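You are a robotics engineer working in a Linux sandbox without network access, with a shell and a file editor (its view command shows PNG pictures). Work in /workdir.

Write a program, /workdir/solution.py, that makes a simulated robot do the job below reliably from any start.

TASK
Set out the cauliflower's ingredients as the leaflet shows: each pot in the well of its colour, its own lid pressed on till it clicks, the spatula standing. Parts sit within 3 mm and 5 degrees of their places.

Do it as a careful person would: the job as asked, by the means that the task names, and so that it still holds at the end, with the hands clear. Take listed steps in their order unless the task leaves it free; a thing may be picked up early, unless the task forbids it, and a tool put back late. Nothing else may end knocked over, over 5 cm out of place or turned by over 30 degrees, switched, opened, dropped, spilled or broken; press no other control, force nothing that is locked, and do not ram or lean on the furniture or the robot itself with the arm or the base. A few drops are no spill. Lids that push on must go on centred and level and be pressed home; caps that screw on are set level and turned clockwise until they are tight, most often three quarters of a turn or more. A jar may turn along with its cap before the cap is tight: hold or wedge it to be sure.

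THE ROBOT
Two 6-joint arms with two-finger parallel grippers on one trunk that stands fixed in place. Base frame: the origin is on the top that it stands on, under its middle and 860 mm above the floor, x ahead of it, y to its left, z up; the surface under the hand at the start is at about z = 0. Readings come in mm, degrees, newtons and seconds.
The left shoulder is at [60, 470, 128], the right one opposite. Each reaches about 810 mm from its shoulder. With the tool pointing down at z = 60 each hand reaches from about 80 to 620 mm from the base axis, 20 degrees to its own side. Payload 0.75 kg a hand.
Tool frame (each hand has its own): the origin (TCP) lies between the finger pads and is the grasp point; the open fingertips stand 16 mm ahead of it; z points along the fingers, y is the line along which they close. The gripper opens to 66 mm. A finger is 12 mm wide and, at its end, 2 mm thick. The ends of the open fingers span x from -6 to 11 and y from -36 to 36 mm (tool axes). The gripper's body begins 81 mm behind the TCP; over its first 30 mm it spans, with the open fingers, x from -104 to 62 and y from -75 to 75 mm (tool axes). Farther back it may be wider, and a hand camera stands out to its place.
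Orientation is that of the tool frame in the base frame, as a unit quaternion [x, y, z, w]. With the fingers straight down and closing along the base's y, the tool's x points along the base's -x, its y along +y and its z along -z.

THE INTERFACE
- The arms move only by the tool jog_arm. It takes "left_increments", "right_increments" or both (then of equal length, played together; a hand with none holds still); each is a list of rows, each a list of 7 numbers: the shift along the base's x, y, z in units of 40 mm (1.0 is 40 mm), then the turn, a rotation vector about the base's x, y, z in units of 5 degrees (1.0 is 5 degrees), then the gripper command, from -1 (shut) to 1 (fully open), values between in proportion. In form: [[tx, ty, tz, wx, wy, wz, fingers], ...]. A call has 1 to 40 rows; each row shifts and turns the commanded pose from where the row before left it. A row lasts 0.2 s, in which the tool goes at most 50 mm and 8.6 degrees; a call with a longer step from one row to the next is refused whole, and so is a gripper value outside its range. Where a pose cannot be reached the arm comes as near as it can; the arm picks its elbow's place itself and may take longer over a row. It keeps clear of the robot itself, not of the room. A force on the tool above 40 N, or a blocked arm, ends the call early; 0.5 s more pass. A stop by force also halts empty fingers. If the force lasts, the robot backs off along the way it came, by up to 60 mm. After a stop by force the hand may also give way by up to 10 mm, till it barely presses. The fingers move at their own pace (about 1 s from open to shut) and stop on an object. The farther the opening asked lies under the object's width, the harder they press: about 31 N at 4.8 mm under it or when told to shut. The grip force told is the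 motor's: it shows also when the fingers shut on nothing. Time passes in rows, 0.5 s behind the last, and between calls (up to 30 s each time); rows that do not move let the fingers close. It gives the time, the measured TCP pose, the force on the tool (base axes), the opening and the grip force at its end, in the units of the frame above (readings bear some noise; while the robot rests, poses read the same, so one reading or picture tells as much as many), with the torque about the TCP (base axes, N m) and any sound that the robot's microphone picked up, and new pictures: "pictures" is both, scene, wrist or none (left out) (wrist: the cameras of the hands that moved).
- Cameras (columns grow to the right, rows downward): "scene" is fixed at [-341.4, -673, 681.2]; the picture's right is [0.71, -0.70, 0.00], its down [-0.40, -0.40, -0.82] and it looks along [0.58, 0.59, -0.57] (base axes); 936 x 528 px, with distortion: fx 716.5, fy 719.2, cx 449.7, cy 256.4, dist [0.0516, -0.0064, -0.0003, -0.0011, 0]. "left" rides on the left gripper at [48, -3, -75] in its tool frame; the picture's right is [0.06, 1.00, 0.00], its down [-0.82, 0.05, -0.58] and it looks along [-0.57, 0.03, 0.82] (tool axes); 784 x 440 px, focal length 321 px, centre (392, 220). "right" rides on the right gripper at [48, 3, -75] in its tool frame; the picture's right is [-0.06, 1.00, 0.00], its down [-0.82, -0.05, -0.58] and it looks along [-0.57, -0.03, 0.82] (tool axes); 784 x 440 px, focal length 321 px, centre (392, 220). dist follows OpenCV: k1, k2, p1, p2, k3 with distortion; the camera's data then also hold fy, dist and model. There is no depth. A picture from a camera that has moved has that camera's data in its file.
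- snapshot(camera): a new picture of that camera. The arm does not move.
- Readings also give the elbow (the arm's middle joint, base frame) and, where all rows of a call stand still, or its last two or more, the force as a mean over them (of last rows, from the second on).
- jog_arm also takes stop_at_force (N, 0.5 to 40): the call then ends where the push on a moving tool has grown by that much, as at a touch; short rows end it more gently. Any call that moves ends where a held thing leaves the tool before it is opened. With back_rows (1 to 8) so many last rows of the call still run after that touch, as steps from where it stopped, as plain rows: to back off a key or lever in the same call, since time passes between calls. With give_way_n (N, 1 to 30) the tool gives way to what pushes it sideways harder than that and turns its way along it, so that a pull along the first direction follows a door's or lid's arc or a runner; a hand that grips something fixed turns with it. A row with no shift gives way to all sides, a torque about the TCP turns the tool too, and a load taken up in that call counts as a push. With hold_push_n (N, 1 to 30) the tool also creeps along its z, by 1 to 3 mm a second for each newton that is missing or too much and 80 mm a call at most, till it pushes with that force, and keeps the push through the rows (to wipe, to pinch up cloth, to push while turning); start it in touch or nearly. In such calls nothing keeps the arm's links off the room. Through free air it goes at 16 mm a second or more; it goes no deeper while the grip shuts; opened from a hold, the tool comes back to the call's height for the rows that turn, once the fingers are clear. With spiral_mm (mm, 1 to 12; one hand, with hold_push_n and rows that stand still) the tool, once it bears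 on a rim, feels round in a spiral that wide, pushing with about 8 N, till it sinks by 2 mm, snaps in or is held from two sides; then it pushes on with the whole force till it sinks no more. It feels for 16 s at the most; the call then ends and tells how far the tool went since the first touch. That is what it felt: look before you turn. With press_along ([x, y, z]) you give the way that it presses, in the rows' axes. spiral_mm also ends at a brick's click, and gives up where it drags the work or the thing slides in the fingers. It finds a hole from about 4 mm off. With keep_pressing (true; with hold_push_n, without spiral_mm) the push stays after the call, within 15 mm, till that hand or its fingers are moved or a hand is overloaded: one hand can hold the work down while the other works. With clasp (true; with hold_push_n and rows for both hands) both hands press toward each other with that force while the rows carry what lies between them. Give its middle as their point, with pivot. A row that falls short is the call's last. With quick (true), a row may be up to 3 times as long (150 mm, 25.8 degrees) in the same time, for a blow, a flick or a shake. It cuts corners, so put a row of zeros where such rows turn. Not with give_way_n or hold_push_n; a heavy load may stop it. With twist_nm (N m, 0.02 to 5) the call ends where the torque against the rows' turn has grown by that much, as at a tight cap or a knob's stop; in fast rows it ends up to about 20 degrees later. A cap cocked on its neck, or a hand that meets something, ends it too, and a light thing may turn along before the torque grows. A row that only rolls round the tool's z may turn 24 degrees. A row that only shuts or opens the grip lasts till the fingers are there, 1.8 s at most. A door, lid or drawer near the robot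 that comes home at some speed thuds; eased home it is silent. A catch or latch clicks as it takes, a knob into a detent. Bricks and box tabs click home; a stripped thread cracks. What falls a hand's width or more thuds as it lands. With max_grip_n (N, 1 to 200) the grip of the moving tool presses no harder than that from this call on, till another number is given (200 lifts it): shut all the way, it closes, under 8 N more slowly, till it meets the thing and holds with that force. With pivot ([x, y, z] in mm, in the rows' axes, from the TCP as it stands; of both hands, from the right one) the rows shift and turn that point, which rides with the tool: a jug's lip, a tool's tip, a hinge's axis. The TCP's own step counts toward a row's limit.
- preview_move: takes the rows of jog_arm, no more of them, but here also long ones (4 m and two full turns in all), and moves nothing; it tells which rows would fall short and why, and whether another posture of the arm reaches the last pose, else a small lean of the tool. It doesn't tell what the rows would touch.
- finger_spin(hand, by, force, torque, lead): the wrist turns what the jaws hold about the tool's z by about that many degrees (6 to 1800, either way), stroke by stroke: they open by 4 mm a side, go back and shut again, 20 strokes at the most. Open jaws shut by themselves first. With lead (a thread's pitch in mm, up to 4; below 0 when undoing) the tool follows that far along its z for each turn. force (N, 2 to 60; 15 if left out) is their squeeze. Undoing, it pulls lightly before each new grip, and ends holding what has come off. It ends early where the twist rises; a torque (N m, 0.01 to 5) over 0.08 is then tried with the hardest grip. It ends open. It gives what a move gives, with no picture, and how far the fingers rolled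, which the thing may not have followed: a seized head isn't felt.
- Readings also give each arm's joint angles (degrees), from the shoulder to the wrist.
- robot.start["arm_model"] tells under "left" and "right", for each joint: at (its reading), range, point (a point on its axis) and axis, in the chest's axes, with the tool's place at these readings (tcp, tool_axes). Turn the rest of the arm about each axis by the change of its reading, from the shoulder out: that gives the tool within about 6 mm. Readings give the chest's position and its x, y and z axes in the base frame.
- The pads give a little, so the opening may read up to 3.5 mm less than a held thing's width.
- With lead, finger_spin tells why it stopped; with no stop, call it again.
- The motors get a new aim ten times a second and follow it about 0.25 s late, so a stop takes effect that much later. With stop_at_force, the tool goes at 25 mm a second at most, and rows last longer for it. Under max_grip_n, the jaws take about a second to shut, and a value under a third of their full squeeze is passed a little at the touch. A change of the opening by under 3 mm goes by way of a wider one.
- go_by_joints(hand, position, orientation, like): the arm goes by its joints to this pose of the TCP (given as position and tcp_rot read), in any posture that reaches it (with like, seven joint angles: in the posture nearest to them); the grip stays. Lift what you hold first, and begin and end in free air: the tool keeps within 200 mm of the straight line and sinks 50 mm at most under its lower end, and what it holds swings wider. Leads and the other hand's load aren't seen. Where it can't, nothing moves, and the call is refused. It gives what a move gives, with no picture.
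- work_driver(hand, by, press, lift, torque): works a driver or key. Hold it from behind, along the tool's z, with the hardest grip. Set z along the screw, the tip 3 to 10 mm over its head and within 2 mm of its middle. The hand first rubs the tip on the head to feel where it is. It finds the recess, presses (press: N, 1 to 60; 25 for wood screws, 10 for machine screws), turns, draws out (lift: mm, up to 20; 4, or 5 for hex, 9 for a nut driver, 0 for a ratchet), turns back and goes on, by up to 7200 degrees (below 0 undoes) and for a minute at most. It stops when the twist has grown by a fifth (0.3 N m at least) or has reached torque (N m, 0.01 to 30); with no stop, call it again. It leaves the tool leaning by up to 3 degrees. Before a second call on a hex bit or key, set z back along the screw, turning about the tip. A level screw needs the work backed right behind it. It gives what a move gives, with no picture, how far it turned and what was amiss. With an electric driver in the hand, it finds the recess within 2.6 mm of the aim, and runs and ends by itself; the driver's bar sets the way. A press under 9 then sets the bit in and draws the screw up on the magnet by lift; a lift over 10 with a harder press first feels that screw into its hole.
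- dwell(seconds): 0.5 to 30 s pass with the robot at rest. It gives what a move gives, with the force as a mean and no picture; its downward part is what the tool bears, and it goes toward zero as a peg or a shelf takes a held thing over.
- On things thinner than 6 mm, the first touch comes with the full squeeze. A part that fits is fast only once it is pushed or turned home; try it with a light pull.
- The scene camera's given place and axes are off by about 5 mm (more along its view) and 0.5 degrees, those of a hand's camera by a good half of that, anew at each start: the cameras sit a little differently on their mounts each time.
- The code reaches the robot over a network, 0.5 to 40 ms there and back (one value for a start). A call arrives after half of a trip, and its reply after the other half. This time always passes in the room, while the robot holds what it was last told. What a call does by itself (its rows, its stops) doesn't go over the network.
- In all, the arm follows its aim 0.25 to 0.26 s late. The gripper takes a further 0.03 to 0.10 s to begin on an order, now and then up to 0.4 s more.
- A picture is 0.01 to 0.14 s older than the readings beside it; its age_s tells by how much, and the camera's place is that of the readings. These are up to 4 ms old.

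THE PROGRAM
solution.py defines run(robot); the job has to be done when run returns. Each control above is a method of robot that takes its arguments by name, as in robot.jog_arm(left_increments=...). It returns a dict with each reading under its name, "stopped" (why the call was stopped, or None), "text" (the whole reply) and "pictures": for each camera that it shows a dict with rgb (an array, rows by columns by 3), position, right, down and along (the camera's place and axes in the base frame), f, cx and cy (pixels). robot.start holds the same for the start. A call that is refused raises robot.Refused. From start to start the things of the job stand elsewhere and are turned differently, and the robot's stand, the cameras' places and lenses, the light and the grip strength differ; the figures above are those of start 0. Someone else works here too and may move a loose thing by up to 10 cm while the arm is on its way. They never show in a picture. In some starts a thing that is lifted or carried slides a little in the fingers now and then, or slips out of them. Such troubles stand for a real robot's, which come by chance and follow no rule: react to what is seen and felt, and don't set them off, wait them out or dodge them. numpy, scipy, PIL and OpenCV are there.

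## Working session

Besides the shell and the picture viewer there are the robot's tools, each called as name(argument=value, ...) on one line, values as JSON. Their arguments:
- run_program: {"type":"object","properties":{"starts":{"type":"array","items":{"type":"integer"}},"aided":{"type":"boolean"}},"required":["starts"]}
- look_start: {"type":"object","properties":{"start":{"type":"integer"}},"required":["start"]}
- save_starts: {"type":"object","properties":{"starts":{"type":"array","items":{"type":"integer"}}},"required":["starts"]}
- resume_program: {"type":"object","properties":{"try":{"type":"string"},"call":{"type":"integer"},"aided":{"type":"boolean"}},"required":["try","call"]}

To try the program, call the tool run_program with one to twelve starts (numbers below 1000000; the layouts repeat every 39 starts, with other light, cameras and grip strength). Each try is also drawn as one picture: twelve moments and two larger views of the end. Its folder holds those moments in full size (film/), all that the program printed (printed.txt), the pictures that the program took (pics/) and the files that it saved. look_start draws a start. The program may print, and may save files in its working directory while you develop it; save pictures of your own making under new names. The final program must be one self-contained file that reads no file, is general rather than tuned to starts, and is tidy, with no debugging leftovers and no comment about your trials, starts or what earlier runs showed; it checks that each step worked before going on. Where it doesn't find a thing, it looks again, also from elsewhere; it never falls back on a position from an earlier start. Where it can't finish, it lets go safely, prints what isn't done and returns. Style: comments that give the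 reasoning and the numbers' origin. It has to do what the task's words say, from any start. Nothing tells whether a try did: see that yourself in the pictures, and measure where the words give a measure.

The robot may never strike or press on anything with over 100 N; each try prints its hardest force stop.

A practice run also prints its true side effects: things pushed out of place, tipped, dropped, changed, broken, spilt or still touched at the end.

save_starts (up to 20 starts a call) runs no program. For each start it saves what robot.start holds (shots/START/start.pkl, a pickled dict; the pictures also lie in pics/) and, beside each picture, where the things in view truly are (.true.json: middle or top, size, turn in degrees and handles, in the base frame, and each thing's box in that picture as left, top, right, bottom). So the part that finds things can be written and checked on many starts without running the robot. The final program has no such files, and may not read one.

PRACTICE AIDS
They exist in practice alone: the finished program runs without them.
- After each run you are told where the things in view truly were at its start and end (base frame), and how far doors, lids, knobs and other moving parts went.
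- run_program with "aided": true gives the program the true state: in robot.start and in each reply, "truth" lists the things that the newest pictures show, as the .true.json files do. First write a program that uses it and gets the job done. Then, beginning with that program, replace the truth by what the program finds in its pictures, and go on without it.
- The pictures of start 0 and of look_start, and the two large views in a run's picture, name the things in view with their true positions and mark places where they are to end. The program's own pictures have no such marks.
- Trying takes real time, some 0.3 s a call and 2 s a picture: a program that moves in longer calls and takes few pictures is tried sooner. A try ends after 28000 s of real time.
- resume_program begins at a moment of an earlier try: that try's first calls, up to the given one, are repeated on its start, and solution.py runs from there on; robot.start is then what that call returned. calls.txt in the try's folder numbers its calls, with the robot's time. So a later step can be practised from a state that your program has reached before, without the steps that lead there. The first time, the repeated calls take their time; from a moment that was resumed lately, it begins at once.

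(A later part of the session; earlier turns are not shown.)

```bash
cd /workdir && cat src/50_plan.py
```

```text
# ---------------------------------------------------------------------------------- planning

# What stands about the board, measured in the station frame and kept out of with a margin.
# Boxes: middle, half sizes. Upright cylinders: x, y, radius, top.
FIXED_BOXES = np.array([[0, 0, 0, *BOARD],
                        [115, 635, 0, 150, 140, 76],        # hob
                        [115, 490, 184, 55, 40, 20],        # the pan's handle
                        [-45, -530, 0, 75, 22, 16]], float)     # teaspoon
FIXED_POSTS = np.array([[115, 635, 130, 208], [105, -535, 86, 82], HOLDER])     # pan, bowl, holder
LEAFLET = (192.0, 220.0, 270.0, 27 * DEG)   # foot, half width, top, lean
FOREARM_RADIUS = 42.0


def box_points(x, y, z, step):
    """Points on the edges and faces of a box given by its three ranges."""
    axes = [np.linspace(low, high, int(np.ceil((high - low) / step)) + 1) for low, high in (x, y, z)]
    grid = np.stack(np.meshgrid(*axes), -1).reshape(-1, 3)
    return grid[np.any((grid == grid.min(0)) | (grid == grid.max(0)), 1)]


def with_margin(points, margin):
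    return np.c_[points, np.zeros(len(points)) + margin]


# The hand in the tool frame as points with the room each wants: rail, camera, bracket, wrist.
HAND_BODY = with_margin(np.vstack([
    box_points((-32, 32), (-75, 75), (-111, -75), 22),
    box_points((38, 56), (-16, 16), (-90, -68), 18),
    box_points((40, 63), (-16, 16), (-111, -82), 30),
    box_points((-104, -40), (-24, 24), (-160, -104), 30),
    box_points((-34, 34), (-34, 34), (-230, -135), 48)]), 5)
FINGER_POINTS = np.vstack([
    with_margin((1 - s) * FINGER_HULLS[0][:4] + s * FINGER_HULLS[0][[4, 5, 6, 7]], 1.5 + 3 * s)
    for s in np.linspace(0, 1, 12) ** 1.6] + [with_margin(FINGER_HULLS[1], 4)])
FINGERTIP = FINGER_HULLS[0][:4].mean(0) * [1, 0, 1]


def hand_points(opening):
    finger = FINGER_POINTS + [0, opening / 2, 0, 0]
    return np.vstack([finger, finger * [1, -1, 1, 1], HAND_BODY])


class Room:
    """Everything that an arm has to keep clear of, as things stand now."""

    def __init__(self, calibration, block, parts):
        self.block = block
        pole = [[*calibration.base.p[:2], 52, 90], [*calibration.base.p[:2], 34, 1000]]     # of a camera
        # Each arm's foot and waist, as wide as preview_move has them at the most.
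        feet = [[*arm.shoulder[:2], radius, top]
                for arm in calibration.arms for radius, top in ((116, 89), (65, 178))]
        self.posts = np.vstack([feet, pole, FIXED_POSTS])
        known = [(p, p.pose or p.last_seen) for p in parts if p.pose or p.last_seen]
        self.middles = np.array([p.middle(pose) for p, pose in known]).reshape(-1, 3)
        self.axes = np.array([pose.axis for _, pose in known]).reshape(-1, 3)
        self.sizes = np.array([(p.radius + 1, p.height / 2) for p, _ in known]).reshape(-1, 2)

    def distances(self, points):
        """How far each point is from each thing; the first four things are the arms' feet."""
        x, y, z = points.T[:, :, None]
        b, c = FIXED_BOXES.T, self.posts.T
        foot, half, top, lean = LEAFLET
        offset = points[:, None] - self.middles
        along = np.sum(offset * self.axes, 2)
        across = np.sqrt(np.maximum(np.sum(offset ** 2, 2) - along ** 2, 0))
        from_block = abs(self.block.pose.inverse() @ points).T[:, :, None]
        return np.hstack([
            outside(np.hypot(x - c[0], y - c[1]) - c[2], z - c[3]), z,
            outside(abs(x - b[0]) - b[3], abs(y - b[1]) - b[4], abs(z - b[2]) - b[5]),
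            # If the block has been shifted, the board may or may not have gone with it.
            outside(*(from_block - np.array([BLOCK, BOARD]).T[:, None])),
            outside((foot - x) * np.cos(lean) + z * np.sin(lean), abs(y) - half, z - top),
            outside(across - self.sizes[:, 0], abs(along) - self.sizes[:, 1])])

    def clearances(self, arm, pose, points):
        """The room that each thing leaves to the forearm and to tool-frame points with margins."""
        body = np.vstack([pose @ points[:, :3], arm.forearm(pose)])
        margins = np.r_[points[:, 3], [FOREARM_RADIUS] * (len(body) - len(points))]
        return np.min(self.distances(body) - margins[:, None], 0)

    def clearance(self, arm, pose, points, slack=0):
        """The least of these, with the arms' feet counted as slimmer by the slack."""
        spare = self.clearances(arm, pose, points)
        return min(spare[:4].min() + slack, spare[4:].min())

    def route(self, arm, start, end, points, stride):
        """A path up, round the shoulder and down, and how cramped it is (0 to inf): cost, path."""
        ease = min(0, arm.ease(start), arm.ease(end)) - 2 * DEG
        tight = [(pose.p, self.clearances(arm, pose, points)) for pose in (start, end)]

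        def cramp(path):
            """The tool trails its command, so it wants 14 mm of room and needs 2; less only from
            things that are as close at an end of the path, and only near that end."""
            total = 0
            for pose in path:
                least, wanted = (
                    np.minimum(room, np.min([c + growth * length(pose.p - p) for p, c in tight], 0))
                    for room, growth in ((2, 0.02), (14, 0.2)))
                lack = np.max((wanted - self.clearances(arm, pose, points)) / (wanted - least + 2))
                if lack > 1 or arm.ease(pose) < ease:
                    return np.inf
                total += max(lack, 0) ** 2
            return total

        def climbs(pose, height):
            """The two best ways from a pose to a height: out of any hole, then at a slant."""
            rise = max(0, height - (pose @ points[:, :3])[:, 2].min())
            inward, out = unit((arm.shoulder - pose.p) * [1, 1, 0]), pose + min(rise, 28) * EZ
            first = arm.line(pose, out, stride * 0.7) if rise else []
            ways, common = [], cramp(first)
            for pull, aside in ((0, 0), (40, 0), (90, 0), (0, 40), (0, -40), (-40, 0)):
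                top = pose + (rise * EZ + pull * inward + aside * cross(EZ, inward))
                if sum(cost < 0.3 for cost, _ in ways) < 2:
                    slope = arm.line(out, top, stride * 0.7) if length(top.p - out.p) > 1 else []
                    ways.append((cramp(slope) + 0.02 * len(ways), [pose] + first + slope))
            return [(cost + 0.2 * common, way) for cost, way in sorted(ways, key=lambda w: w[0])[:2]]

        best = (np.inf, None)
        # The first height passes over any pot or lid, even one that has been moved or dropped;
        # the last is for places at the end of the arm's reach.
        for k, height in enumerate((100, 125, 155, 200, 250, 64)):
            for (a, up), (b, down) in product(climbs(start, height), climbs(end, height)):
                if a + b + 0.05 * k < best[0] and best[0] > 0.6:
                    over = arm.arc(up[-1], down[-1], stride)
                    # A row of rest at the corners lets the tool catch up instead of cutting them.
                    path = up[1:] + up[-1:] + over + down[::-1]
                    best = min(best, (a + b + 0.05 * k + cramp(over), path), key=lambda t: t[0])
            if best[0] <= 0.6:
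                break
        return best


class Grip:
    """A way to hold a part: the fingers close across it, the tool pitched against its axis.

    A positive pitch leans the tool to its camera's side, as an arm that reaches out does.
    """

    def __init__(self, arm, part, pitch):
        self.arm, self.part, self.pitch = arm, part, pitch
        steep, R = abs(pitch) < 30 * DEG, about_y(np.pi + pitch)
        self.width = 2 * part.radius
        # The pads' middle in the tool frame, and how far below the part's top it meets the axis.
        if part.kind == "pot":          # the fingertips stay above the block at the end
            pad, depth = ((3, 0, 8), 10) if steep else ((3, 0, 9), 14)
        elif part.kind == "lid":        # they stay short of the disc's lower face
            pad, depth = ((3.5, 0, 11), 4.5) if abs(pitch) < 100 * DEG else ((3.5, 0, 12.5), 7.5)
        elif steep:                     # the spatula, by the faces of its blade
            pad, depth, self.width = (3, 0, 6), 12, BLADE[1]
        else:                           # or, when it lies flat, by the handle
            pad, depth, self.width = (3.5, 0, 13.5), 70, 2 * HANDLE_RADIUS
            R = R @ about_z(np.pi / 2)
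        self.held = Pose(pad + depth * R[:, 2], R)      # the part in the tool frame
        self.opening = min(FULL_OPENING, self.width + (22 if part.kind == "spatula" else 16))

    def hand(self, pose):
        """The tool's pose that has the part at a pose."""
        return pose @ self.held.inverse()

    def loaded(self):
        """The hand's points with those of the part in it."""
        return np.vstack([hand_points(self.width), with_margin(self.held @ self.part.shape, 1)])

    def strain(self, hand):
        """How awkward a tool pose is for the arm; inf if it or the lift from it is out of reach."""
        ease = min(self.arm.ease(hand), self.arm.ease(hand + 25 * EZ))
        if ease < 0 or hand.axis[2] > -0.45:
            return np.inf
        heading = np.arctan2(-hand.R[0, 1], hand.R[1, 1])
        failed = sum(ramp(length(hand.step_to(other)[3:]), 25 * DEG, 5 * DEG)
                     for other in self.part.tried if length(other.p - hand.p) < 25)
        return (0.25 * wrap(heading - self.arm.bearing(hand.p)) ** 2 + 8 * hand.R[2, 1] ** 2
                + 1.5 * (1 + hand.axis[2]) + 0.8 * ramp(ease, 14 * DEG, 0) ** 2 + 0.5 * failed)

    def best_turn(self, room, pose, count=16):
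        """Of the poses that are as good as this one, the handiest with room to spare: cost, pose."""
        points, best = hand_points(self.opening), (np.inf, None)
        poses = [Pose(pose.p, R) for R in self.part.turns(pose, count)]
        for strain, pose in sorted(((self.strain(self.hand(p)), p) for p in poses), key=lambda t: t[0]):
            if strain >= best[0]:
                break
            hand = self.hand(pose)
            spare = room.clearance(self.arm, hand, points, 22)
            away = room.clearance(self.arm, hand + 20 * retreat(hand), points, 22) if spare >= 0 else -1
            cost = strain + 0.6 * ramp(spare, 3, 0) + 0.5 * ramp(away, 14, 0)
            if away >= 0 and cost < best[0] and self.arm.allows(hand):
                best = (cost, pose)
        return best


class Pinch(Grip):
    """The fingertips on the top 3.5 mm of a lid: beside the board they then stay above it."""

    def __init__(self, arm, part, pitch):
        super().__init__(arm, part, pitch)
        self.held = Pose(FINGERTIP + 3.5 * self.held.axis, self.held.R)

    def best_turn(self, room, pose, count=16):
        cost, turned = super().best_turn(room, pose + 2 * EZ, count)    # the tips may brush the board
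        return cost, turned and Pose(pose.p, turned.R)


class FootGrip(Grip):
    """A hold near the foot of a lying part whose usual place for the fingers is blocked."""

    def __init__(self, arm, part, pitch):
        super().__init__(arm, part, pitch)
        depth = (self.held.p - FINGERTIP) @ self.held.axis
        self.held = self.held + (part.height - 10 - depth) * self.held.axis


class EndGrip(Grip):
    """A hold on both ends of a pot or lid that has rolled up against something."""

    def __init__(self, arm, part, pitch):
        super().__init__(arm, part, pitch)
        R = rotation(np.sign(pitch) * np.pi / 2 * EX)
        # The fingertips reach 11 mm past its edge, which is beyond a pot's chamfer and a lid's rim.
        self.held = Pose(FINGERTIP + (part.radius - 11) * EZ + part.height / 2 * R[:, 2], R)
        self.width, self.opening = part.height, part.height + 14


class Touch(Grip):
    """The shut fingertips on the middle of a part's top."""

    def __init__(self, arm, part, pitch):
        super().__init__(arm, part, pitch)
        self.held, self.opening = Pose(FINGERTIP, self.held.R), 0.0


def retreat(hand):
    """The direction in which open fingers leave a part: backward and up."""
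    return unit(0.5 * EZ - hand.axis)


class Planner:
    """Chooses the next carry of a part: to its place, or to a spot from which it can get there."""

    # Pitches at which a part is fitted into its place, stood on a spot, and laid on its side.
    FITTING = np.array([0, 8, 16, 24, -8]) * DEG
    STANDING = np.array([0, 8, 16, 24, -8, -16, -24, 34, -34, 44, -44, 52, -52]) * DEG
    TURNING = np.array([90, -90, 75, -75, 105, -105, 120, -120, 135, -135, 62, -62]) * DEG

    def __init__(self, arms, room, part):
        self.arms, self.room, self.part = arms, room, part
        self.fits = {}

    def picks(self, pose, pitches, manner=Grip):
        """All grips that can take the part from this pose, best first: cost, grip, turned pose."""
        grips = [manner(arm, self.part, pitch) for arm in self.arms for pitch in pitches
                 if length(pose.p - arm.shoulder) < 760]
        found = [(*grip.best_turn(self.room, pose, 36), grip) for grip in grips]
        return sorted(((cost, grip, start) for cost, start, grip in found if start), key=lambda t: t[0])

    def passable(self, plans):
        """The best of the plans for which the arm also finds a roomy way there and across."""
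        for _, (grip, start, end, into_well) in sorted(plans, key=lambda t: t[0])[:5]:
            arm, hand = grip.arm, grip.hand(start)
            above = grip.hand(end + (self.part.entry * into_well + 16) * EZ)
            if all(self.room.route(arm, *way, 34)[0] < 2 + self.part.attempts for way in (
                    (arm.parking, hand + 30 * retreat(hand), hand_points(grip.opening)),
                    (hand, above, grip.loaded()))):
                return grip, start, end, into_well
        return None

    def direct(self, pose):
        """The best single carry from this pose to the part's place, or None."""
        plans = []
        for cost, grip, start in self.picks(pose, self.FITTING):
            key = (grip.arm, grip.pitch)
            if key not in self.fits:
                self.fits[key] = grip.best_turn(self.room, self.part.home, 24)
            more, end = self.fits[key]
            if end:
                plans.append((cost + more + 1.5 * abs(grip.pitch), (grip, start, end, True)))
        return self.passable(plans)

    def spots(self, radius, towards):
        """Free flat spots, roomy ones near a point first."""
        block = self.room.block
        grid = np.array([(x, y, 0) for x in range(-220, 111, 15) for y in range(-330, 331, 15)], float)
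        grid[:, 2] = block.ground(grid)
        free = np.min([np.linalg.norm((grid - block.well(c))[:, :2], axis=1) - r - 2
                       for c, (_, _, r) in WELLS.items()], 0)
        for points, half in ((grid, BOARD), (block.pose.inverse() @ grid, BLOCK)):
            free = np.minimum(free, abs(outside(*(abs(points) - half).T[:2])))
        around = np.min([self.room.distances(grid + (radius + reach) * way + 15 * EZ).min(1) - 15
                         for way in spokes(EZ, 8) for reach in (0, 16)], 0)
        cost = np.linalg.norm(grid - towards, axis=1) / 200 + ramp(free - radius, 14, 3) - around / 8
        good = np.flatnonzero((free > radius + 3) & (around > -9))
        chosen = []
        for spot in grid[good[np.argsort(cost[good])]]:
            if all(length(spot - other) > 25 for other in chosen):
                chosen.append(spot)
        return chosen

    def standing(self, towards):
        """Poses in which the part can be left upright for a while."""
        part = self.part
        foot = part.radius - 3 * (part.kind == "lid")
        poses = [part.resting(spot, EZ) for spot in self.spots(foot, towards)]
        if part.kind == "spatula":      # its blade may face any way meanwhile
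            return [Pose(pose.p, about_z(k * np.pi / 8)) for pose in poses[:30] for k in range(8)]
        return poses

    def relay(self, picks, poses, leads_on):
        """The first of the poses at which a pick can put the part down to good purpose."""
        refusals = 0
        for pose in poses if picks else ():
            plans = [(cost + more, (grip, start, end, False)) for cost, grip, start in picks[:8]
                     for more, end in [grip.best_turn(self.room, pose)] if end]
            if plans and leads_on(pose):
                plan, refusals = self.passable(plans), refusals + 1
                if plan or refusals > 12:   # by then it is the way out that is blocked
                    return plan
        return None

    def options(self):
        """Ways to get on with the part, the most direct first; None for each that won't do."""
        part, pose = self.part, self.part.pose
        yield self.direct(pose)
        stands = self.standing((pose.p + part.home.p) / 2)
        yield self.relay(self.picks(pose, self.STANDING), stands, self.direct)
        if part.height == LID_HEIGHT and pose.axis[2] > 0.9:
            yield self.relay(self.picks(pose, self.STANDING[:7], Pinch), stands, self.direct)
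        # Too far from upright for one swing of the hand, or hemmed in: lay it where the hand has room.
        spots = self.spots(max(28, part.height / 2), pose.p)[:30]
        for manner, pitches, suits in ((Grip, self.TURNING, True),
                                       (FootGrip, self.TURNING, part.height > LID_HEIGHT),
                                       (EndGrip, self.TURNING[:2], part.kind != "spatula")):
            yield suits and self.relay(
                self.picks(pose, pitches, manner),
                (part.resting(s, way) for s in spots for way in spokes(EZ, 8)),
                lambda then: any(cost < 1.6 for cost, _, _ in self.picks(then, self.STANDING[-4:])))
        # Upside down where the hand can't lean far enough to turn it: shift it as it is.
        yield self.relay(self.picks(pose, self.STANDING[:7] + np.pi),
                         (part.resting(s, -EZ) for s in spots),
                         lambda then: self.picks(then, self.TURNING))

    def plan(self):
        """Gives the grip, the part's poses at both ends, and whether it ends in its well."""
        plan = next(filter(None, self.options()), None)
        if not plan:
            self.part.attempts += 2     # that won't change till other things are out of the way
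            raise Trouble(f"no way to take the {self.part.name} from where it is")
        return plan
```

```bash
cd /workdir && cat src/40_parts.py
```

```text
# ------------------------------------------------------------------------------------- parts


def upright(top, axis=EZ):
    """The pose of a round part whose top lies at a point."""
    return Pose(top, turn_onto(EZ, axis) if axis[2] > -0.999 else DOWN)


class Part:
    """Something to be put in place. Its frame lies in the middle of its top, z out of the top."""

    def __init__(self, block, kind, colour, radius, height):
        self.block, self.kind, self.colour, self.name = block, kind, colour, f"{colour} {kind}"
        self.radius, self.height = radius, height
        self.pose, self.last_seen = None, None
        self.placed = False
        self.handled = False    # it has been in a hand, so it may be anywhere, in any posture
        self.snapped = False    # a lid that has clicked onto its pot
        self.sightings = []     # views that show it where it now is
        self.attempts, self.tried = 0, []   # carries begun, and tool poses of those that failed

    def middle(self, pose=None):
        return (pose or self.pose) @ (-self.height / 2 * EZ)

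    def lose(self):
        self.last_seen = self.pose or self.last_seen
        self.pose, self.placed, self.sightings = None, False, []

    def gaps(self, pose):
        """How far each point of the shape is above the surface beneath it."""
        corners = pose @ self.shape
        return corners[:, 2] - self.block.ground(corners)

    def resting(self, middle, axis):
        """The pose with this axis that stands on whatever surface is under its lowest point."""
        pose = self.posed(middle + axis * self.height / 2, axis)
        heights = (pose @ self.shape)[:, 2]
        return pose + -EZ * self.gaps(pose)[heights < heights.min() + 1].min()

    def edges(self, view, pose, reach, held=False):
        """Measures the outline. A held part lies before the fingers, not behind them."""
        points, tangents, outward, crease, glossy = self.outline(view, pose, reach, held)
        return view.edges(points, tangents, outward, self.colour, reach,
                          view.whole if held else view.clear, crease, glossy)

    def slid(self, view, pose):
        """The pose shifted on its level to where the outline best meets the paint's border."""
        middle, outline = self.middle(pose), self.outline(view, pose, 0, False)[:3]
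        shift = view.best_shift(*outline, self.colour, 11 * view.scale(middle))
        return pose + (view.on_level(view.project(middle) + shift, middle[2]) - middle)

    def fit(self, views, pose, shift, turn, reach_mm, held=False):
        """Fits the pose to the views, expecting it to be off by about shift and turn."""
        expected, spread = pose, np.r_[np.ones(3) * shift, np.ones(3) * turn]
        for share in (1, 0.6, 0.3) + (0.2,) * held + (0, 0):
            reaches = [int(max(2, min(share * reach_mm * v.scale(pose.p), 30))) for v in views]
            edges = [self.edges(v, pose, reach, held) for v, reach in zip(views, reaches)]
            pose = pose.nudged(robust_step(edges, pose.p, spread, pose.step_to(expected),
                                           max(reaches))[0])
        return pose

    def fit_held(self, view, held):
        """Merit and pose of the part in the fingers, from a view placed in the tool frame.

        Between parallel pads it can slide along x and z and turn about y, and little else. It
        rarely does, so the farther a fit strays from what was expected, the better it must be.
        """
        tries = []
        for slide, turn, handicap in ((0.8, 0.015, 0), (2.5, 0.08, 0.04), (6, 0.3, 0.1)):
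            for tipped in (0, -turn, turn) if handicap > 0.05 else (0,):
                pose = self.fit([view], held.nudged(np.array([0, 0, 0, 0, tipped, 0])),
                                np.array([slide, 0.5, slide]), np.array([0.02, turn, 0.02]),
                                1 + slide, held=True)
                tries.append((self.merit([view], pose, held=True) - handicap, pose))
        return max(tries, key=lambda t: t[0])

    def merit(self, views, pose, held=False):
        """The share of the part's looks that the views bear out; little if little is in view."""
        found, faces = [], []
        for view in views:
            tolerance = max(1.0, 0.45 * view.scale(pose.p))
            found.append(agreement([self.edges(view, pose, int(2 + tolerance), held)], tolerance))
            faces.append(self.face_agreement(view, pose))
        found, faces = np.concatenate(found), [f for f in faces if f is not None]
        return found.sum() / max(len(found) + 4, 55) * (0.4 + 0.6 * np.mean(faces or [0.8]))

    def oddness(self, pose):
        """How unlikely (0 to about 0.3) it is that the part has come to rest in this pose."""
        gaps, corners = self.gaps(pose), pose @ self.shape
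        if self.handled and np.all(self.block.ground(corners) == BLOCK[2]):
            # A well may hold it at any angle. A lid may lie on a pot, which stands 24 mm proud;
            # but a bare pot with its pale filling also looks a little like a lid.
            is_lid = self.kind == "lid"
            return (0.3 * (gaps.min() < WELL_FLOOR - BLOCK[2] - 4) + 0.1 * (pose.axis[2] < -0.5)
                    + 0.4 * ramp(gaps.min() - 24 * is_lid, 4, 12) + 0.12 * is_lid)
        tilt = np.arccos(min(abs(pose.axis[2]), 1))
        # To lean, it needs an edge under it or beside it.
        wider = corners + 6 * unit((corners - corners.mean(0)) * [1, 1, 0])
        unpropped = 8 * DEG < tilt < 82 * DEG and np.ptp(self.block.ground(wider)) == 0
        return (0.2 * ramp(abs(gaps.min()), 3, 9) + 0.15 * unpropped
                + (0.03 if self.handled and self.kind == "lid" else 0.15) * (pose.axis[2] < -0.5))

    def mimicry(self, view, pose):
        """How far (0 to 1) the outline merely traces the ring or the painted floor of the well."""
        pixels, well = view.project(self.outline(view, pose, 0, False)[0]), self.block.well(self.colour)
        traced = [abs(np.linalg.norm((view.on_level(pixels, z) - well)[:, :2], axis=1)
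                      - WELLS[self.colour][2] - beyond) < 1.3
                  for z, beyond in ((BLOCK[2], RING[1]), (WELL_FLOOR, 0))]
        return ramp(np.any(traced, 0).mean(), 0.25, 0.45)

    def belief(self, views, pose):
        return self.merit(views, pose) - self.oddness(pose) - 0.4 * self.mimicry(views[-1], pose)

    def overlaps(self, pose, other):
        """Whether in this pose the part would be well inside another one."""
        x, y, z = other.pose.inverse() @ self.middle(pose) + other.height / 2 * EZ
        return (outside(np.hypot(x, y) - other.radius, abs(z) - other.height / 2)
                < min(self.radius, self.height / 2) - 5)

    def in_sight(self, view, pose=None):
        """The share of the part that lies in the view's clear area."""
        return view.shows(view.project((pose or self.pose) @ self.shape)).mean()

    def paint_shown(self, view):
        """The share of the part's silhouette that shows its paint."""
        elsewhere = view.clear.copy()
        view.cover(elsewhere, self.pose @ self.shape, 0)
        pixels = view.paint(self.colour)[view.clear > elsewhere]
        return pixels.sum() / max(len(pixels), 1)

    def miss(self, pose):
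        """How far a pose is from the part's place: at its middle, and in angle."""
        return length(self.middle(pose) - self.middle(self.home)), angle(pose.axis, EZ)


class Round(Part):
    """A pot or a lid."""

    def __init__(self, block, kind, colour):
        is_lid = kind == "lid"
        super().__init__(block, kind, colour, WELLS[colour][2] + LID_OVERHANG * is_lid,
                         LID_HEIGHT if is_lid else POT_HEIGHT)
        self.side = LID_DISC if is_lid else POT_HEIGHT      # height of the full-width cylinder
        self.chamfer = 0 if is_lid else POT_CHAMFER
        self.wall = (0.5 * is_lid, self.side - self.chamfer)    # depths between which it is straight
        self.entry = LID_HEIGHT - LID_DISC if is_lid else BLOCK[2] - WELL_FLOOR
        self.patch = (self.radius, self.height / 2)     # size and depth of its painted part
        rim = spokes(EZ, 20)
        self.shape = np.vstack([rim * self.radius - z * EZ for z in np.arange(0, self.side + 1, 10)]
                               + [rim * (self.radius - PLUG_INSET) - self.height * EZ] * is_lid)

    posed = staticmethod(upright)

    def take_in(self, pot):
        """A lid that has snapped on takes its pot along, so the two become one tall part."""
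        self.name, self.height, self.entry = f"{pot.name} with its lid", pot.height + LID_DISC, pot.entry
        self.shape = np.vstack([self.shape, pot.shape - LID_DISC * EZ])

    @property
    def home(self):
        top = WELL_FLOOR + POT_HEIGHT + LID_DISC * (self.kind == "lid")
        return upright(self.block.well(self.colour, top))

    def turns(self, pose, count):
        """Rotations that are as good as the pose's; those with a level y come first."""
        across = cross(EZ, pose.axis)
        first = unit(across) if length(across) > 0.05 else EY
        first = unit(first - (first @ pose.axis) * pose.axis)
        frame = np.column_stack([cross(first, pose.axis), first, pose.axis])
        return [frame @ about_z(k * 2 * np.pi / count) for k in range(count)]

    def outline(self, view, pose, reach, held):
        """The silhouette, the rim, and the label's or the filling's border.

        A held part is often over a well or a pot of its own paint: its wall is then sought only
        once its top has settled where it must be.
        """
        axis, r, eye = pose.axis, self.radius, view.pose.p - pose.p
        out = spokes(axis, 64 if held else 40)
        along, facing = cross(axis, out), out @ eye > r
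        top_seen, foot_seen = axis @ eye > 0, axis @ eye < -self.side
        with_wall = not (held and top_seen and reach > 3)
        sets = []       # points, tangents, outward, crease, glossy

        def circle(radius, depth, keep, outward, crease, glossy):
            sets.append([np.broadcast_to(a, shape)[keep] for a, shape in zip(
                (radius * out - depth * axis, along, outward, crease, glossy),
                [out.shape] * 3 + [len(out)] * 2)])

        circle(r, self.wall[0], (facing | top_seen) & (with_wall | ~facing),
               out if top_seen else axis, facing & top_seen, facing & (not top_seen))
        # The far edge of a lid's underside is hidden where the plug stands before it.
        plug_seen = self.height == LID_HEIGHT and not top_seen
        hidden = plug_seen & (out @ eye * (LID_HEIGHT - LID_DISC) < PLUG_INSET * (axis @ eye + LID_DISC))
        if with_wall:
            # Seen from the side, the far edge of the foot's chamfer makes the silhouette.
            beyond = self.chamfer * (abs(out @ eye) > abs(axis @ eye + self.side))[:, None]
            circle(r - beyond, self.wall[1] + beyond, facing | (foot_seen & ~hidden),
                   out if foot_seen else -axis, facing & foot_seen, facing & (not foot_seen))
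        if plug_seen:
            circle(r - PLUG_INSET, LID_HEIGHT, facing | foot_seen, out if foot_seen else -axis, 1, 1)
        if top_seen and self.kind == "lid":
            circle(r * LID_LABEL, 0, facing | True, -out, 0, 0)
        elif top_seen:      # beyond the far inner edge lies the inner wall, with no clear border
            circle(r - POT_WALL, 0, out @ eye > r - POT_WALL, -out, 1, 0)
        aside = eye - (eye @ axis) * axis
        if length(aside) > 1.3 * r and with_wall:
            depths = np.arange(3, self.side - 1, 4)[:, None] * axis
            ones = np.ones(len(depths))
            for sign in (-1, 1):
                flank = rotation(sign * np.arccos(r / length(aside)) * axis) @ unit(aside)
                sets.append((r * flank - depths, np.outer(ones, axis), np.outer(ones, flank),
                             0 * ones, ones))
        points, tangents, outward, crease, glossy = (np.concatenate(a) for a in zip(*sets))
        return pose.p + points, tangents, outward, crease, glossy

    def face_agreement(self, view, pose):
        """How well the end that faces the camera looks as it should; None if it is edge-on."""
        top_seen = (view.pose.p - self.middle(pose)) @ pose.axis > 0
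        centre = pose.p if top_seen else pose.p - self.height * pose.axis
        eye = unit(view.pose.p - centre)
        steep = eye @ pose.axis if top_seen else -eye @ pose.axis
        filling = self.kind == "pot" and top_seen and pose.axis[2] > 0.5
        if filling:     # it shows behind the near rim
            centre = centre + 0.3 * self.radius * (eye - steep * pose.axis)
        radii = [0.3] if filling else [0.6] if self.kind == "lid" else [0.25, 0.5, 0.7]
        rim = self.radius * spokes(pose.axis, 12)
        pixels = view.project(centre + np.vstack([r * rim for r in radii]))
        pixels = pixels[view.shows(pixels)]
        if steep < (0.7 if filling else 0.3) or len(pixels) < 6:
            return None
        rgb = view.colours(pixels[None])
        painted = paint_share(rgb, self.colour).mean()
        if self.kind == "lid":
            return min(1.0, 1.2 * paint_share(rgb, "white").mean()) if top_seen else painted
        if filling:
            return 0.8 if self.colour == "yellow" else 1 - painted      # butter is yellow itself
        # A toppled pot: the brightness of its foot varies by a tenth, that of its mouth by a third.
        brightness = np.log(rgb.max(2) + 1)
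        plain = painted * ramp(np.mean(abs(brightness - np.median(brightness))), 0.28, 0.14)
        return 1 - plain if top_seen else plain

    def settled(self, views, pose):
        """The pose made exact if the part evidently stands or lies flat on a surface."""
        axis, middle = pose.axis, self.middle(pose)
        if abs(axis[2]) > np.cos(9 * DEG):
            axis, turn = EZ * np.sign(axis[2]), 1e-4
        elif abs(axis[2]) < np.sin(9 * DEG):
            axis, turn = unit(axis * [1, 1, 0]), np.array([1e-4, 1e-4, 0.1])
        else:
            return pose
        height = self.middle(self.resting(middle, axis))[2]
        if abs(height - middle[2]) > 11:
            return pose
        # A picture tells the direction to a thing better than its distance.
        flat = self.resting(views[-1].on_level(views[-1].project(middle), height), axis)
        flat = self.fit(views, flat, np.array([3, 3, 0.3]), turn, 2.5)
        return flat if self.belief(views, flat) > self.belief(views, pose) - 0.06 else pose

    def guesses(self, view, pixel):
        """Poses from which to start fitting: upright, leaning, lying and upside down."""
        ring = spokes(EZ, 8)
        standing = [EZ] + [unit(0.7 * way + EZ) for way in ring[::2]]
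        lying = list(ring) if self.kind == "pot" or self.handled else []
        for axis in standing + lying + [-axis for axis in standing if self.handled]:
            middle = view.on_level(pixel, 20)
            for _ in range(2):
                middle = view.on_level(pixel, self.middle(self.resting(middle, axis))[2])
            yield self.resting(middle, axis)
        from_home = length(view.project(self.middle(self.home)) - pixel) / view.scale(self.home.p)
        if self.handled and from_home < 30:
            yield self.home
            yield self.home + self.entry * EZ


class Spatula(Part):
    """A rounded blade on a round handle. Its x runs across the blade, its y through it."""

    def __init__(self, block):
        super().__init__(block, "spatula", "pink", BLADE[0] / 2, SPATULA_LENGTH)
        self.entry, self.patch = BLOCK[2] - WELL_FLOOR, (14, BLADE[2] / 2)
        signs = np.array([(x, y, z) for x in (-1, 1) for y in (-1, 1) for z in (-1, 1)])
        self.core = signs * (BLADE / 2 - BLADE_ROUNDING) - BLADE[2] / 2 * EZ
        self.shape = np.vstack([signs * BLADE / 2 - BLADE[2] / 2 * EZ] + [
            HANDLE_RADIUS * spokes(EZ, 8) - z * EZ for z in np.linspace(BLADE[2], self.height, 4)])

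    @property
    def home(self):
        """As in the leaflet, the blade stands along the rows."""
        top = self.block.well("pink", WELL_FLOOR + self.height)
        return Pose(top, self.block.pose.R @ about_z(np.pi / 2))

    def posed(self, top, axis):
        across = unit(cross(EZ, axis)) if axis[2] < 0.99 else EY
        return Pose(top, np.column_stack([across, cross(axis, across), axis]))

    def turns(self, pose, count=2):
        """Either face will do. A fallen one is taken by its round handle, so its roll is left out."""
        R = pose.R if pose.axis[2] > 0.7 else self.posed(pose.p, pose.axis).R
        return [R, R @ about_z(np.pi)]

    def miss(self, pose):
        return super().miss(pose)[0], min(length(rotvec(R @ self.home.R.T)) for R in self.turns(pose))

    def gaps(self, pose):
        foot = pose @ (-self.height * EZ)
        in_hole = length((foot - self.block.well("pink"))[:2]) < 8
        return super().gaps(pose) + in_hole * self.entry

    def oddness(self, pose):
        gap, foot = abs(self.gaps(pose).min()), pose @ (-self.height * EZ)
        from_hole = min(length((foot - hole)[:2]) for hole in (HOLDER[:3], self.block.well("pink")))
        unpropped = self.handled and pose.axis[2] > 0.7 and from_hole > 15
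        return 0.2 * ramp(gap, 4, 12) + 0.4 * ramp(gap, 12, 30) + 0.1 * unpropped

    def outline(self, view, pose, reach, held):
        """The blade's silhouette."""
        corners, sets = pose @ self.core, []
        pixels = view.project(corners).astype(np.float32)
        hull = corners[cv2.convexHull(pixels, returnPoints=False).ravel()]
        for a, b in zip(hull, np.roll(hull, -1, 0)):
            count = max(1, int(length(b - a) / 2))
            out = unit(cross(b - a, a - view.pose.p))
            out = out * np.sign(out @ (a - corners.mean(0)))
            sets += [(a + (k + 0.5) / count * (b - a) + BLADE_ROUNDING * out, unit(b - a), out)
                     for k in range(count)]
        return (*map(np.array, zip(*sets)), 0, 0)

    def handle_edges(self, view, pose, reach, held):
        """Measures the handle where the blade leaves it free."""
        eye = view.pose.p - pose.p
        flank = unit(cross(pose.axis, eye))
        sets = [(pose.p - depth * pose.axis + HANDLE_RADIUS * side, pose.axis, side)
                for depth in np.arange(BLADE[2] + 4, self.height - self.entry * (not held), 5)
                for side in (flank, -flank)]
        sets += [(pose.p - self.height * pose.axis + HANDLE_RADIUS * out, cross(pose.axis, out), out)
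                 for out in spokes(pose.axis, 32) if held and out @ eye > HANDLE_RADIUS]
        mask = view.clear.copy()
        view.cover(mask, pose @ self.shape[:8], 0)
        return view.edges(*map(np.array, zip(*sets)), "wood", reach, mask, glossy=1)

    def edges(self, view, pose, reach, held=False):
        """Measures the blade and, once that has settled, the handle."""
        blade = super().edges(view, pose, reach, held)
        if reach > 8 and not held:
            return blade
        return [np.concatenate(pair) for pair in zip(blade, self.handle_edges(view, pose, reach, held))]

    def face_agreement(self, view, pose):
        pixels = view.project(pose @ np.array([(x, 0, -z) for x in (-8, 0, 8) for z in (8, 20, 32)]))
        pixels = pixels[view.shows(pixels)]
        return paint_share(view.colours(pixels[None]), self.colour).mean() if len(pixels) else None

    def merit(self, views, pose, held=False):
        """The blade looks the same either way round, so of a lying spatula the handle has to show."""
        merit = super().merit(views, pose, held)
        if pose.axis[2] > 0.7 or held:
            return merit
        handle = np.concatenate([agreement([self.handle_edges(v, pose, 4, held)], 2.0) for v in views])
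        return merit * (0.5 + 0.5 * ramp(handle.sum() / (len(handle) + 6), 0.05, 0.2))

    def fit(self, views, pose, shift, turn, reach_mm, held=False):
        """A lying spatula is kept near its level: one view of the small blade tells little of that."""
        if pose.axis[2] < 0.7 and not held and len(views) == 1:
            shift, turn = np.minimum(shift, [4, 4, 0.4]), np.minimum(turn, [0.03, 0.03, 0.3])
        return super().fit(views, pose, shift, turn, reach_mm, held)

    def settled(self, views, pose):
        return self.fit(views, pose, 2, 0.05, 2)

    def guesses(self, view, pixel):
        """Standing in the holder or in the block, turned any way; or lying, flat or on edge."""
        for floor in (BOARD[2], WELL_FLOOR):
            top = view.on_level(pixel, floor + self.height - BLADE[2] / 2) + BLADE[2] / 2 * EZ
            for turn in np.arange(4) * np.pi / 4:
                yield Pose(top, about_z(turn))
        for axis in list(spokes(EZ, 12)) * self.handled:
            ground = self.block.ground(view.on_level(pixel, 20) - 40 * axis)
            flat = self.posed(view.on_level(pixel, ground + HANDLE_RADIUS) + BLADE[2] / 2 * axis, axis)
            yield flat
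            yield Pose(flat.p, flat.R @ about_z(np.pi / 2))


def on_table(point):
    """Whether a point lies where parts can be: short of leaflet and wall, hob and bowl."""
    far = 215 if abs(point[1]) < 200 else 330
    return -330 < point[0] < far and -560 < point[1] < 520


def identify(starts, others, views, view):
    """Which of the parts and poses to start from leads to the best fit: belief, part, pose.

    The other parts may mislead: oil in the teal pot looks green, for one.
    """
    tries = []
    for part, pose in starts:
        pose = part.fit([view], pose, 4, 0.25, 4)
        tries.append((part.merit([view], pose) - 0.5 * part.oddness(pose), part, pose))
    tries.sort(key=lambda t: -t[0])
    judged = []
    for first, part, pose in tries[:5]:
        if first > 0.6 * tries[0][0]:
            seen = [v for v in views if v is not view and part.in_sight(v, pose) > 0.7] + [view]
            for refit in [pose] + [part.fit(seen, pose, reach, 0.2, reach) for reach in (2.5, 6)]:
                refit = part.settled(seen, refit)
                clash = any(part.overlaps(refit, other) for other in others)
                judged.append((part.belief(seen, refit) - 0.25 * clash, part, refit))
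    return max(judged, key=lambda t: t[0], default=(0, None, None))


def patches(own, others, view):
    """Where the view may show a loose part of one colour: promise, pixel, and a label's lid."""
    loose, mask = [p for p in own if not p.placed], view.clear.copy()
    colour, size = loose[0].colour, loose[0].patch[0]
    # A well and a pot in it have the same paint; only what was handled can have got there.
    if not any(p.handled for p in loose):
        view.cover(mask, loose[0].block.ring(colour), 2)
        for part in own:
            if part.placed:
                view.cover(mask, part.pose @ part.shape, 3)
    for pixel, hull in view.blobs(colour, mask):
        points = [view.on_level(pixel, z) for z in ((10, 125) if colour == "pink" else (25, 25))]
        share = np.sqrt(cv2.contourArea(hull) / np.pi) / size / [view.scale(p) for p in points]
        if any(map(on_table, points)) and share[0] > 0.55 and share[1] < 2.2:
            whole = view.shows(hull[:, 0] + 4 * unit(hull[:, 0] - pixel), mask).mean()
            yield whole ** 4 * min(share[1], 1) ** 2 * np.sqrt(view.scale(points[0])), pixel, None
    for part in others:
        view.cover(mask, part.pose @ part.shape, 0)
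    for lid in (p for p in loose if p.kind == "lid"):
        for pixel in view.labels(colour, LID_LABEL * lid.radius):
            point = view.on_level(pixel, 20)
            if on_table(point) and view.shows(pixel[None], mask)[0]:
                yield 0.7 * np.sqrt(view.scale(point)), pixel, lid


def detect(parts, colour, views, earlier=()):
    """Seeks the loose parts of a colour in the views. Gives {part: (merit, pose)}.

    Earlier views help to judge and to fit what is found, but are not searched themselves.
    """
    own = [p for p in parts if p.colour == colour]
    loose, others = [p for p in own if not p.placed], [p for p in parts if p.pose and p not in own]
    candidates = [(view, *patch) for view in views if loose for patch in patches(own, others, view)]
    found = {}
    for view, _, pixel, lid in sorted(candidates, key=lambda c: -c[1])[:12]:
        if any(merit > 0.6 and length(view.project(pose @ (-part.patch[1] * EZ)) - pixel)
               < part.radius * view.scale(pose.p) for part, (merit, pose) in found.items()):
            continue
        if lid:     # the pixel is the middle of its top
            starts = [(lid, upright(view.on_level(pixel, pose.p[2]), pose.axis))
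                      for pose in lid.guesses(view, pixel) if pose.axis[2] > 0.5]
        else:
            starts = [(part, part.slid(view, pose))
                      for part in loose for pose in part.guesses(view, pixel)]
        merit, part, pose = identify(starts, others, [*earlier, *views], view)
        if merit > max(0.4, found.get(part, (0,))[0]):
            found[part] = (merit, pose)
    if len(found) == 2:
        worse, better = sorted(found, key=lambda p: found[p][0])
        if length(worse.middle(found[worse][1]) - better.middle(found[better][1])) < worse.radius:
            del found[worse]
    return found
```

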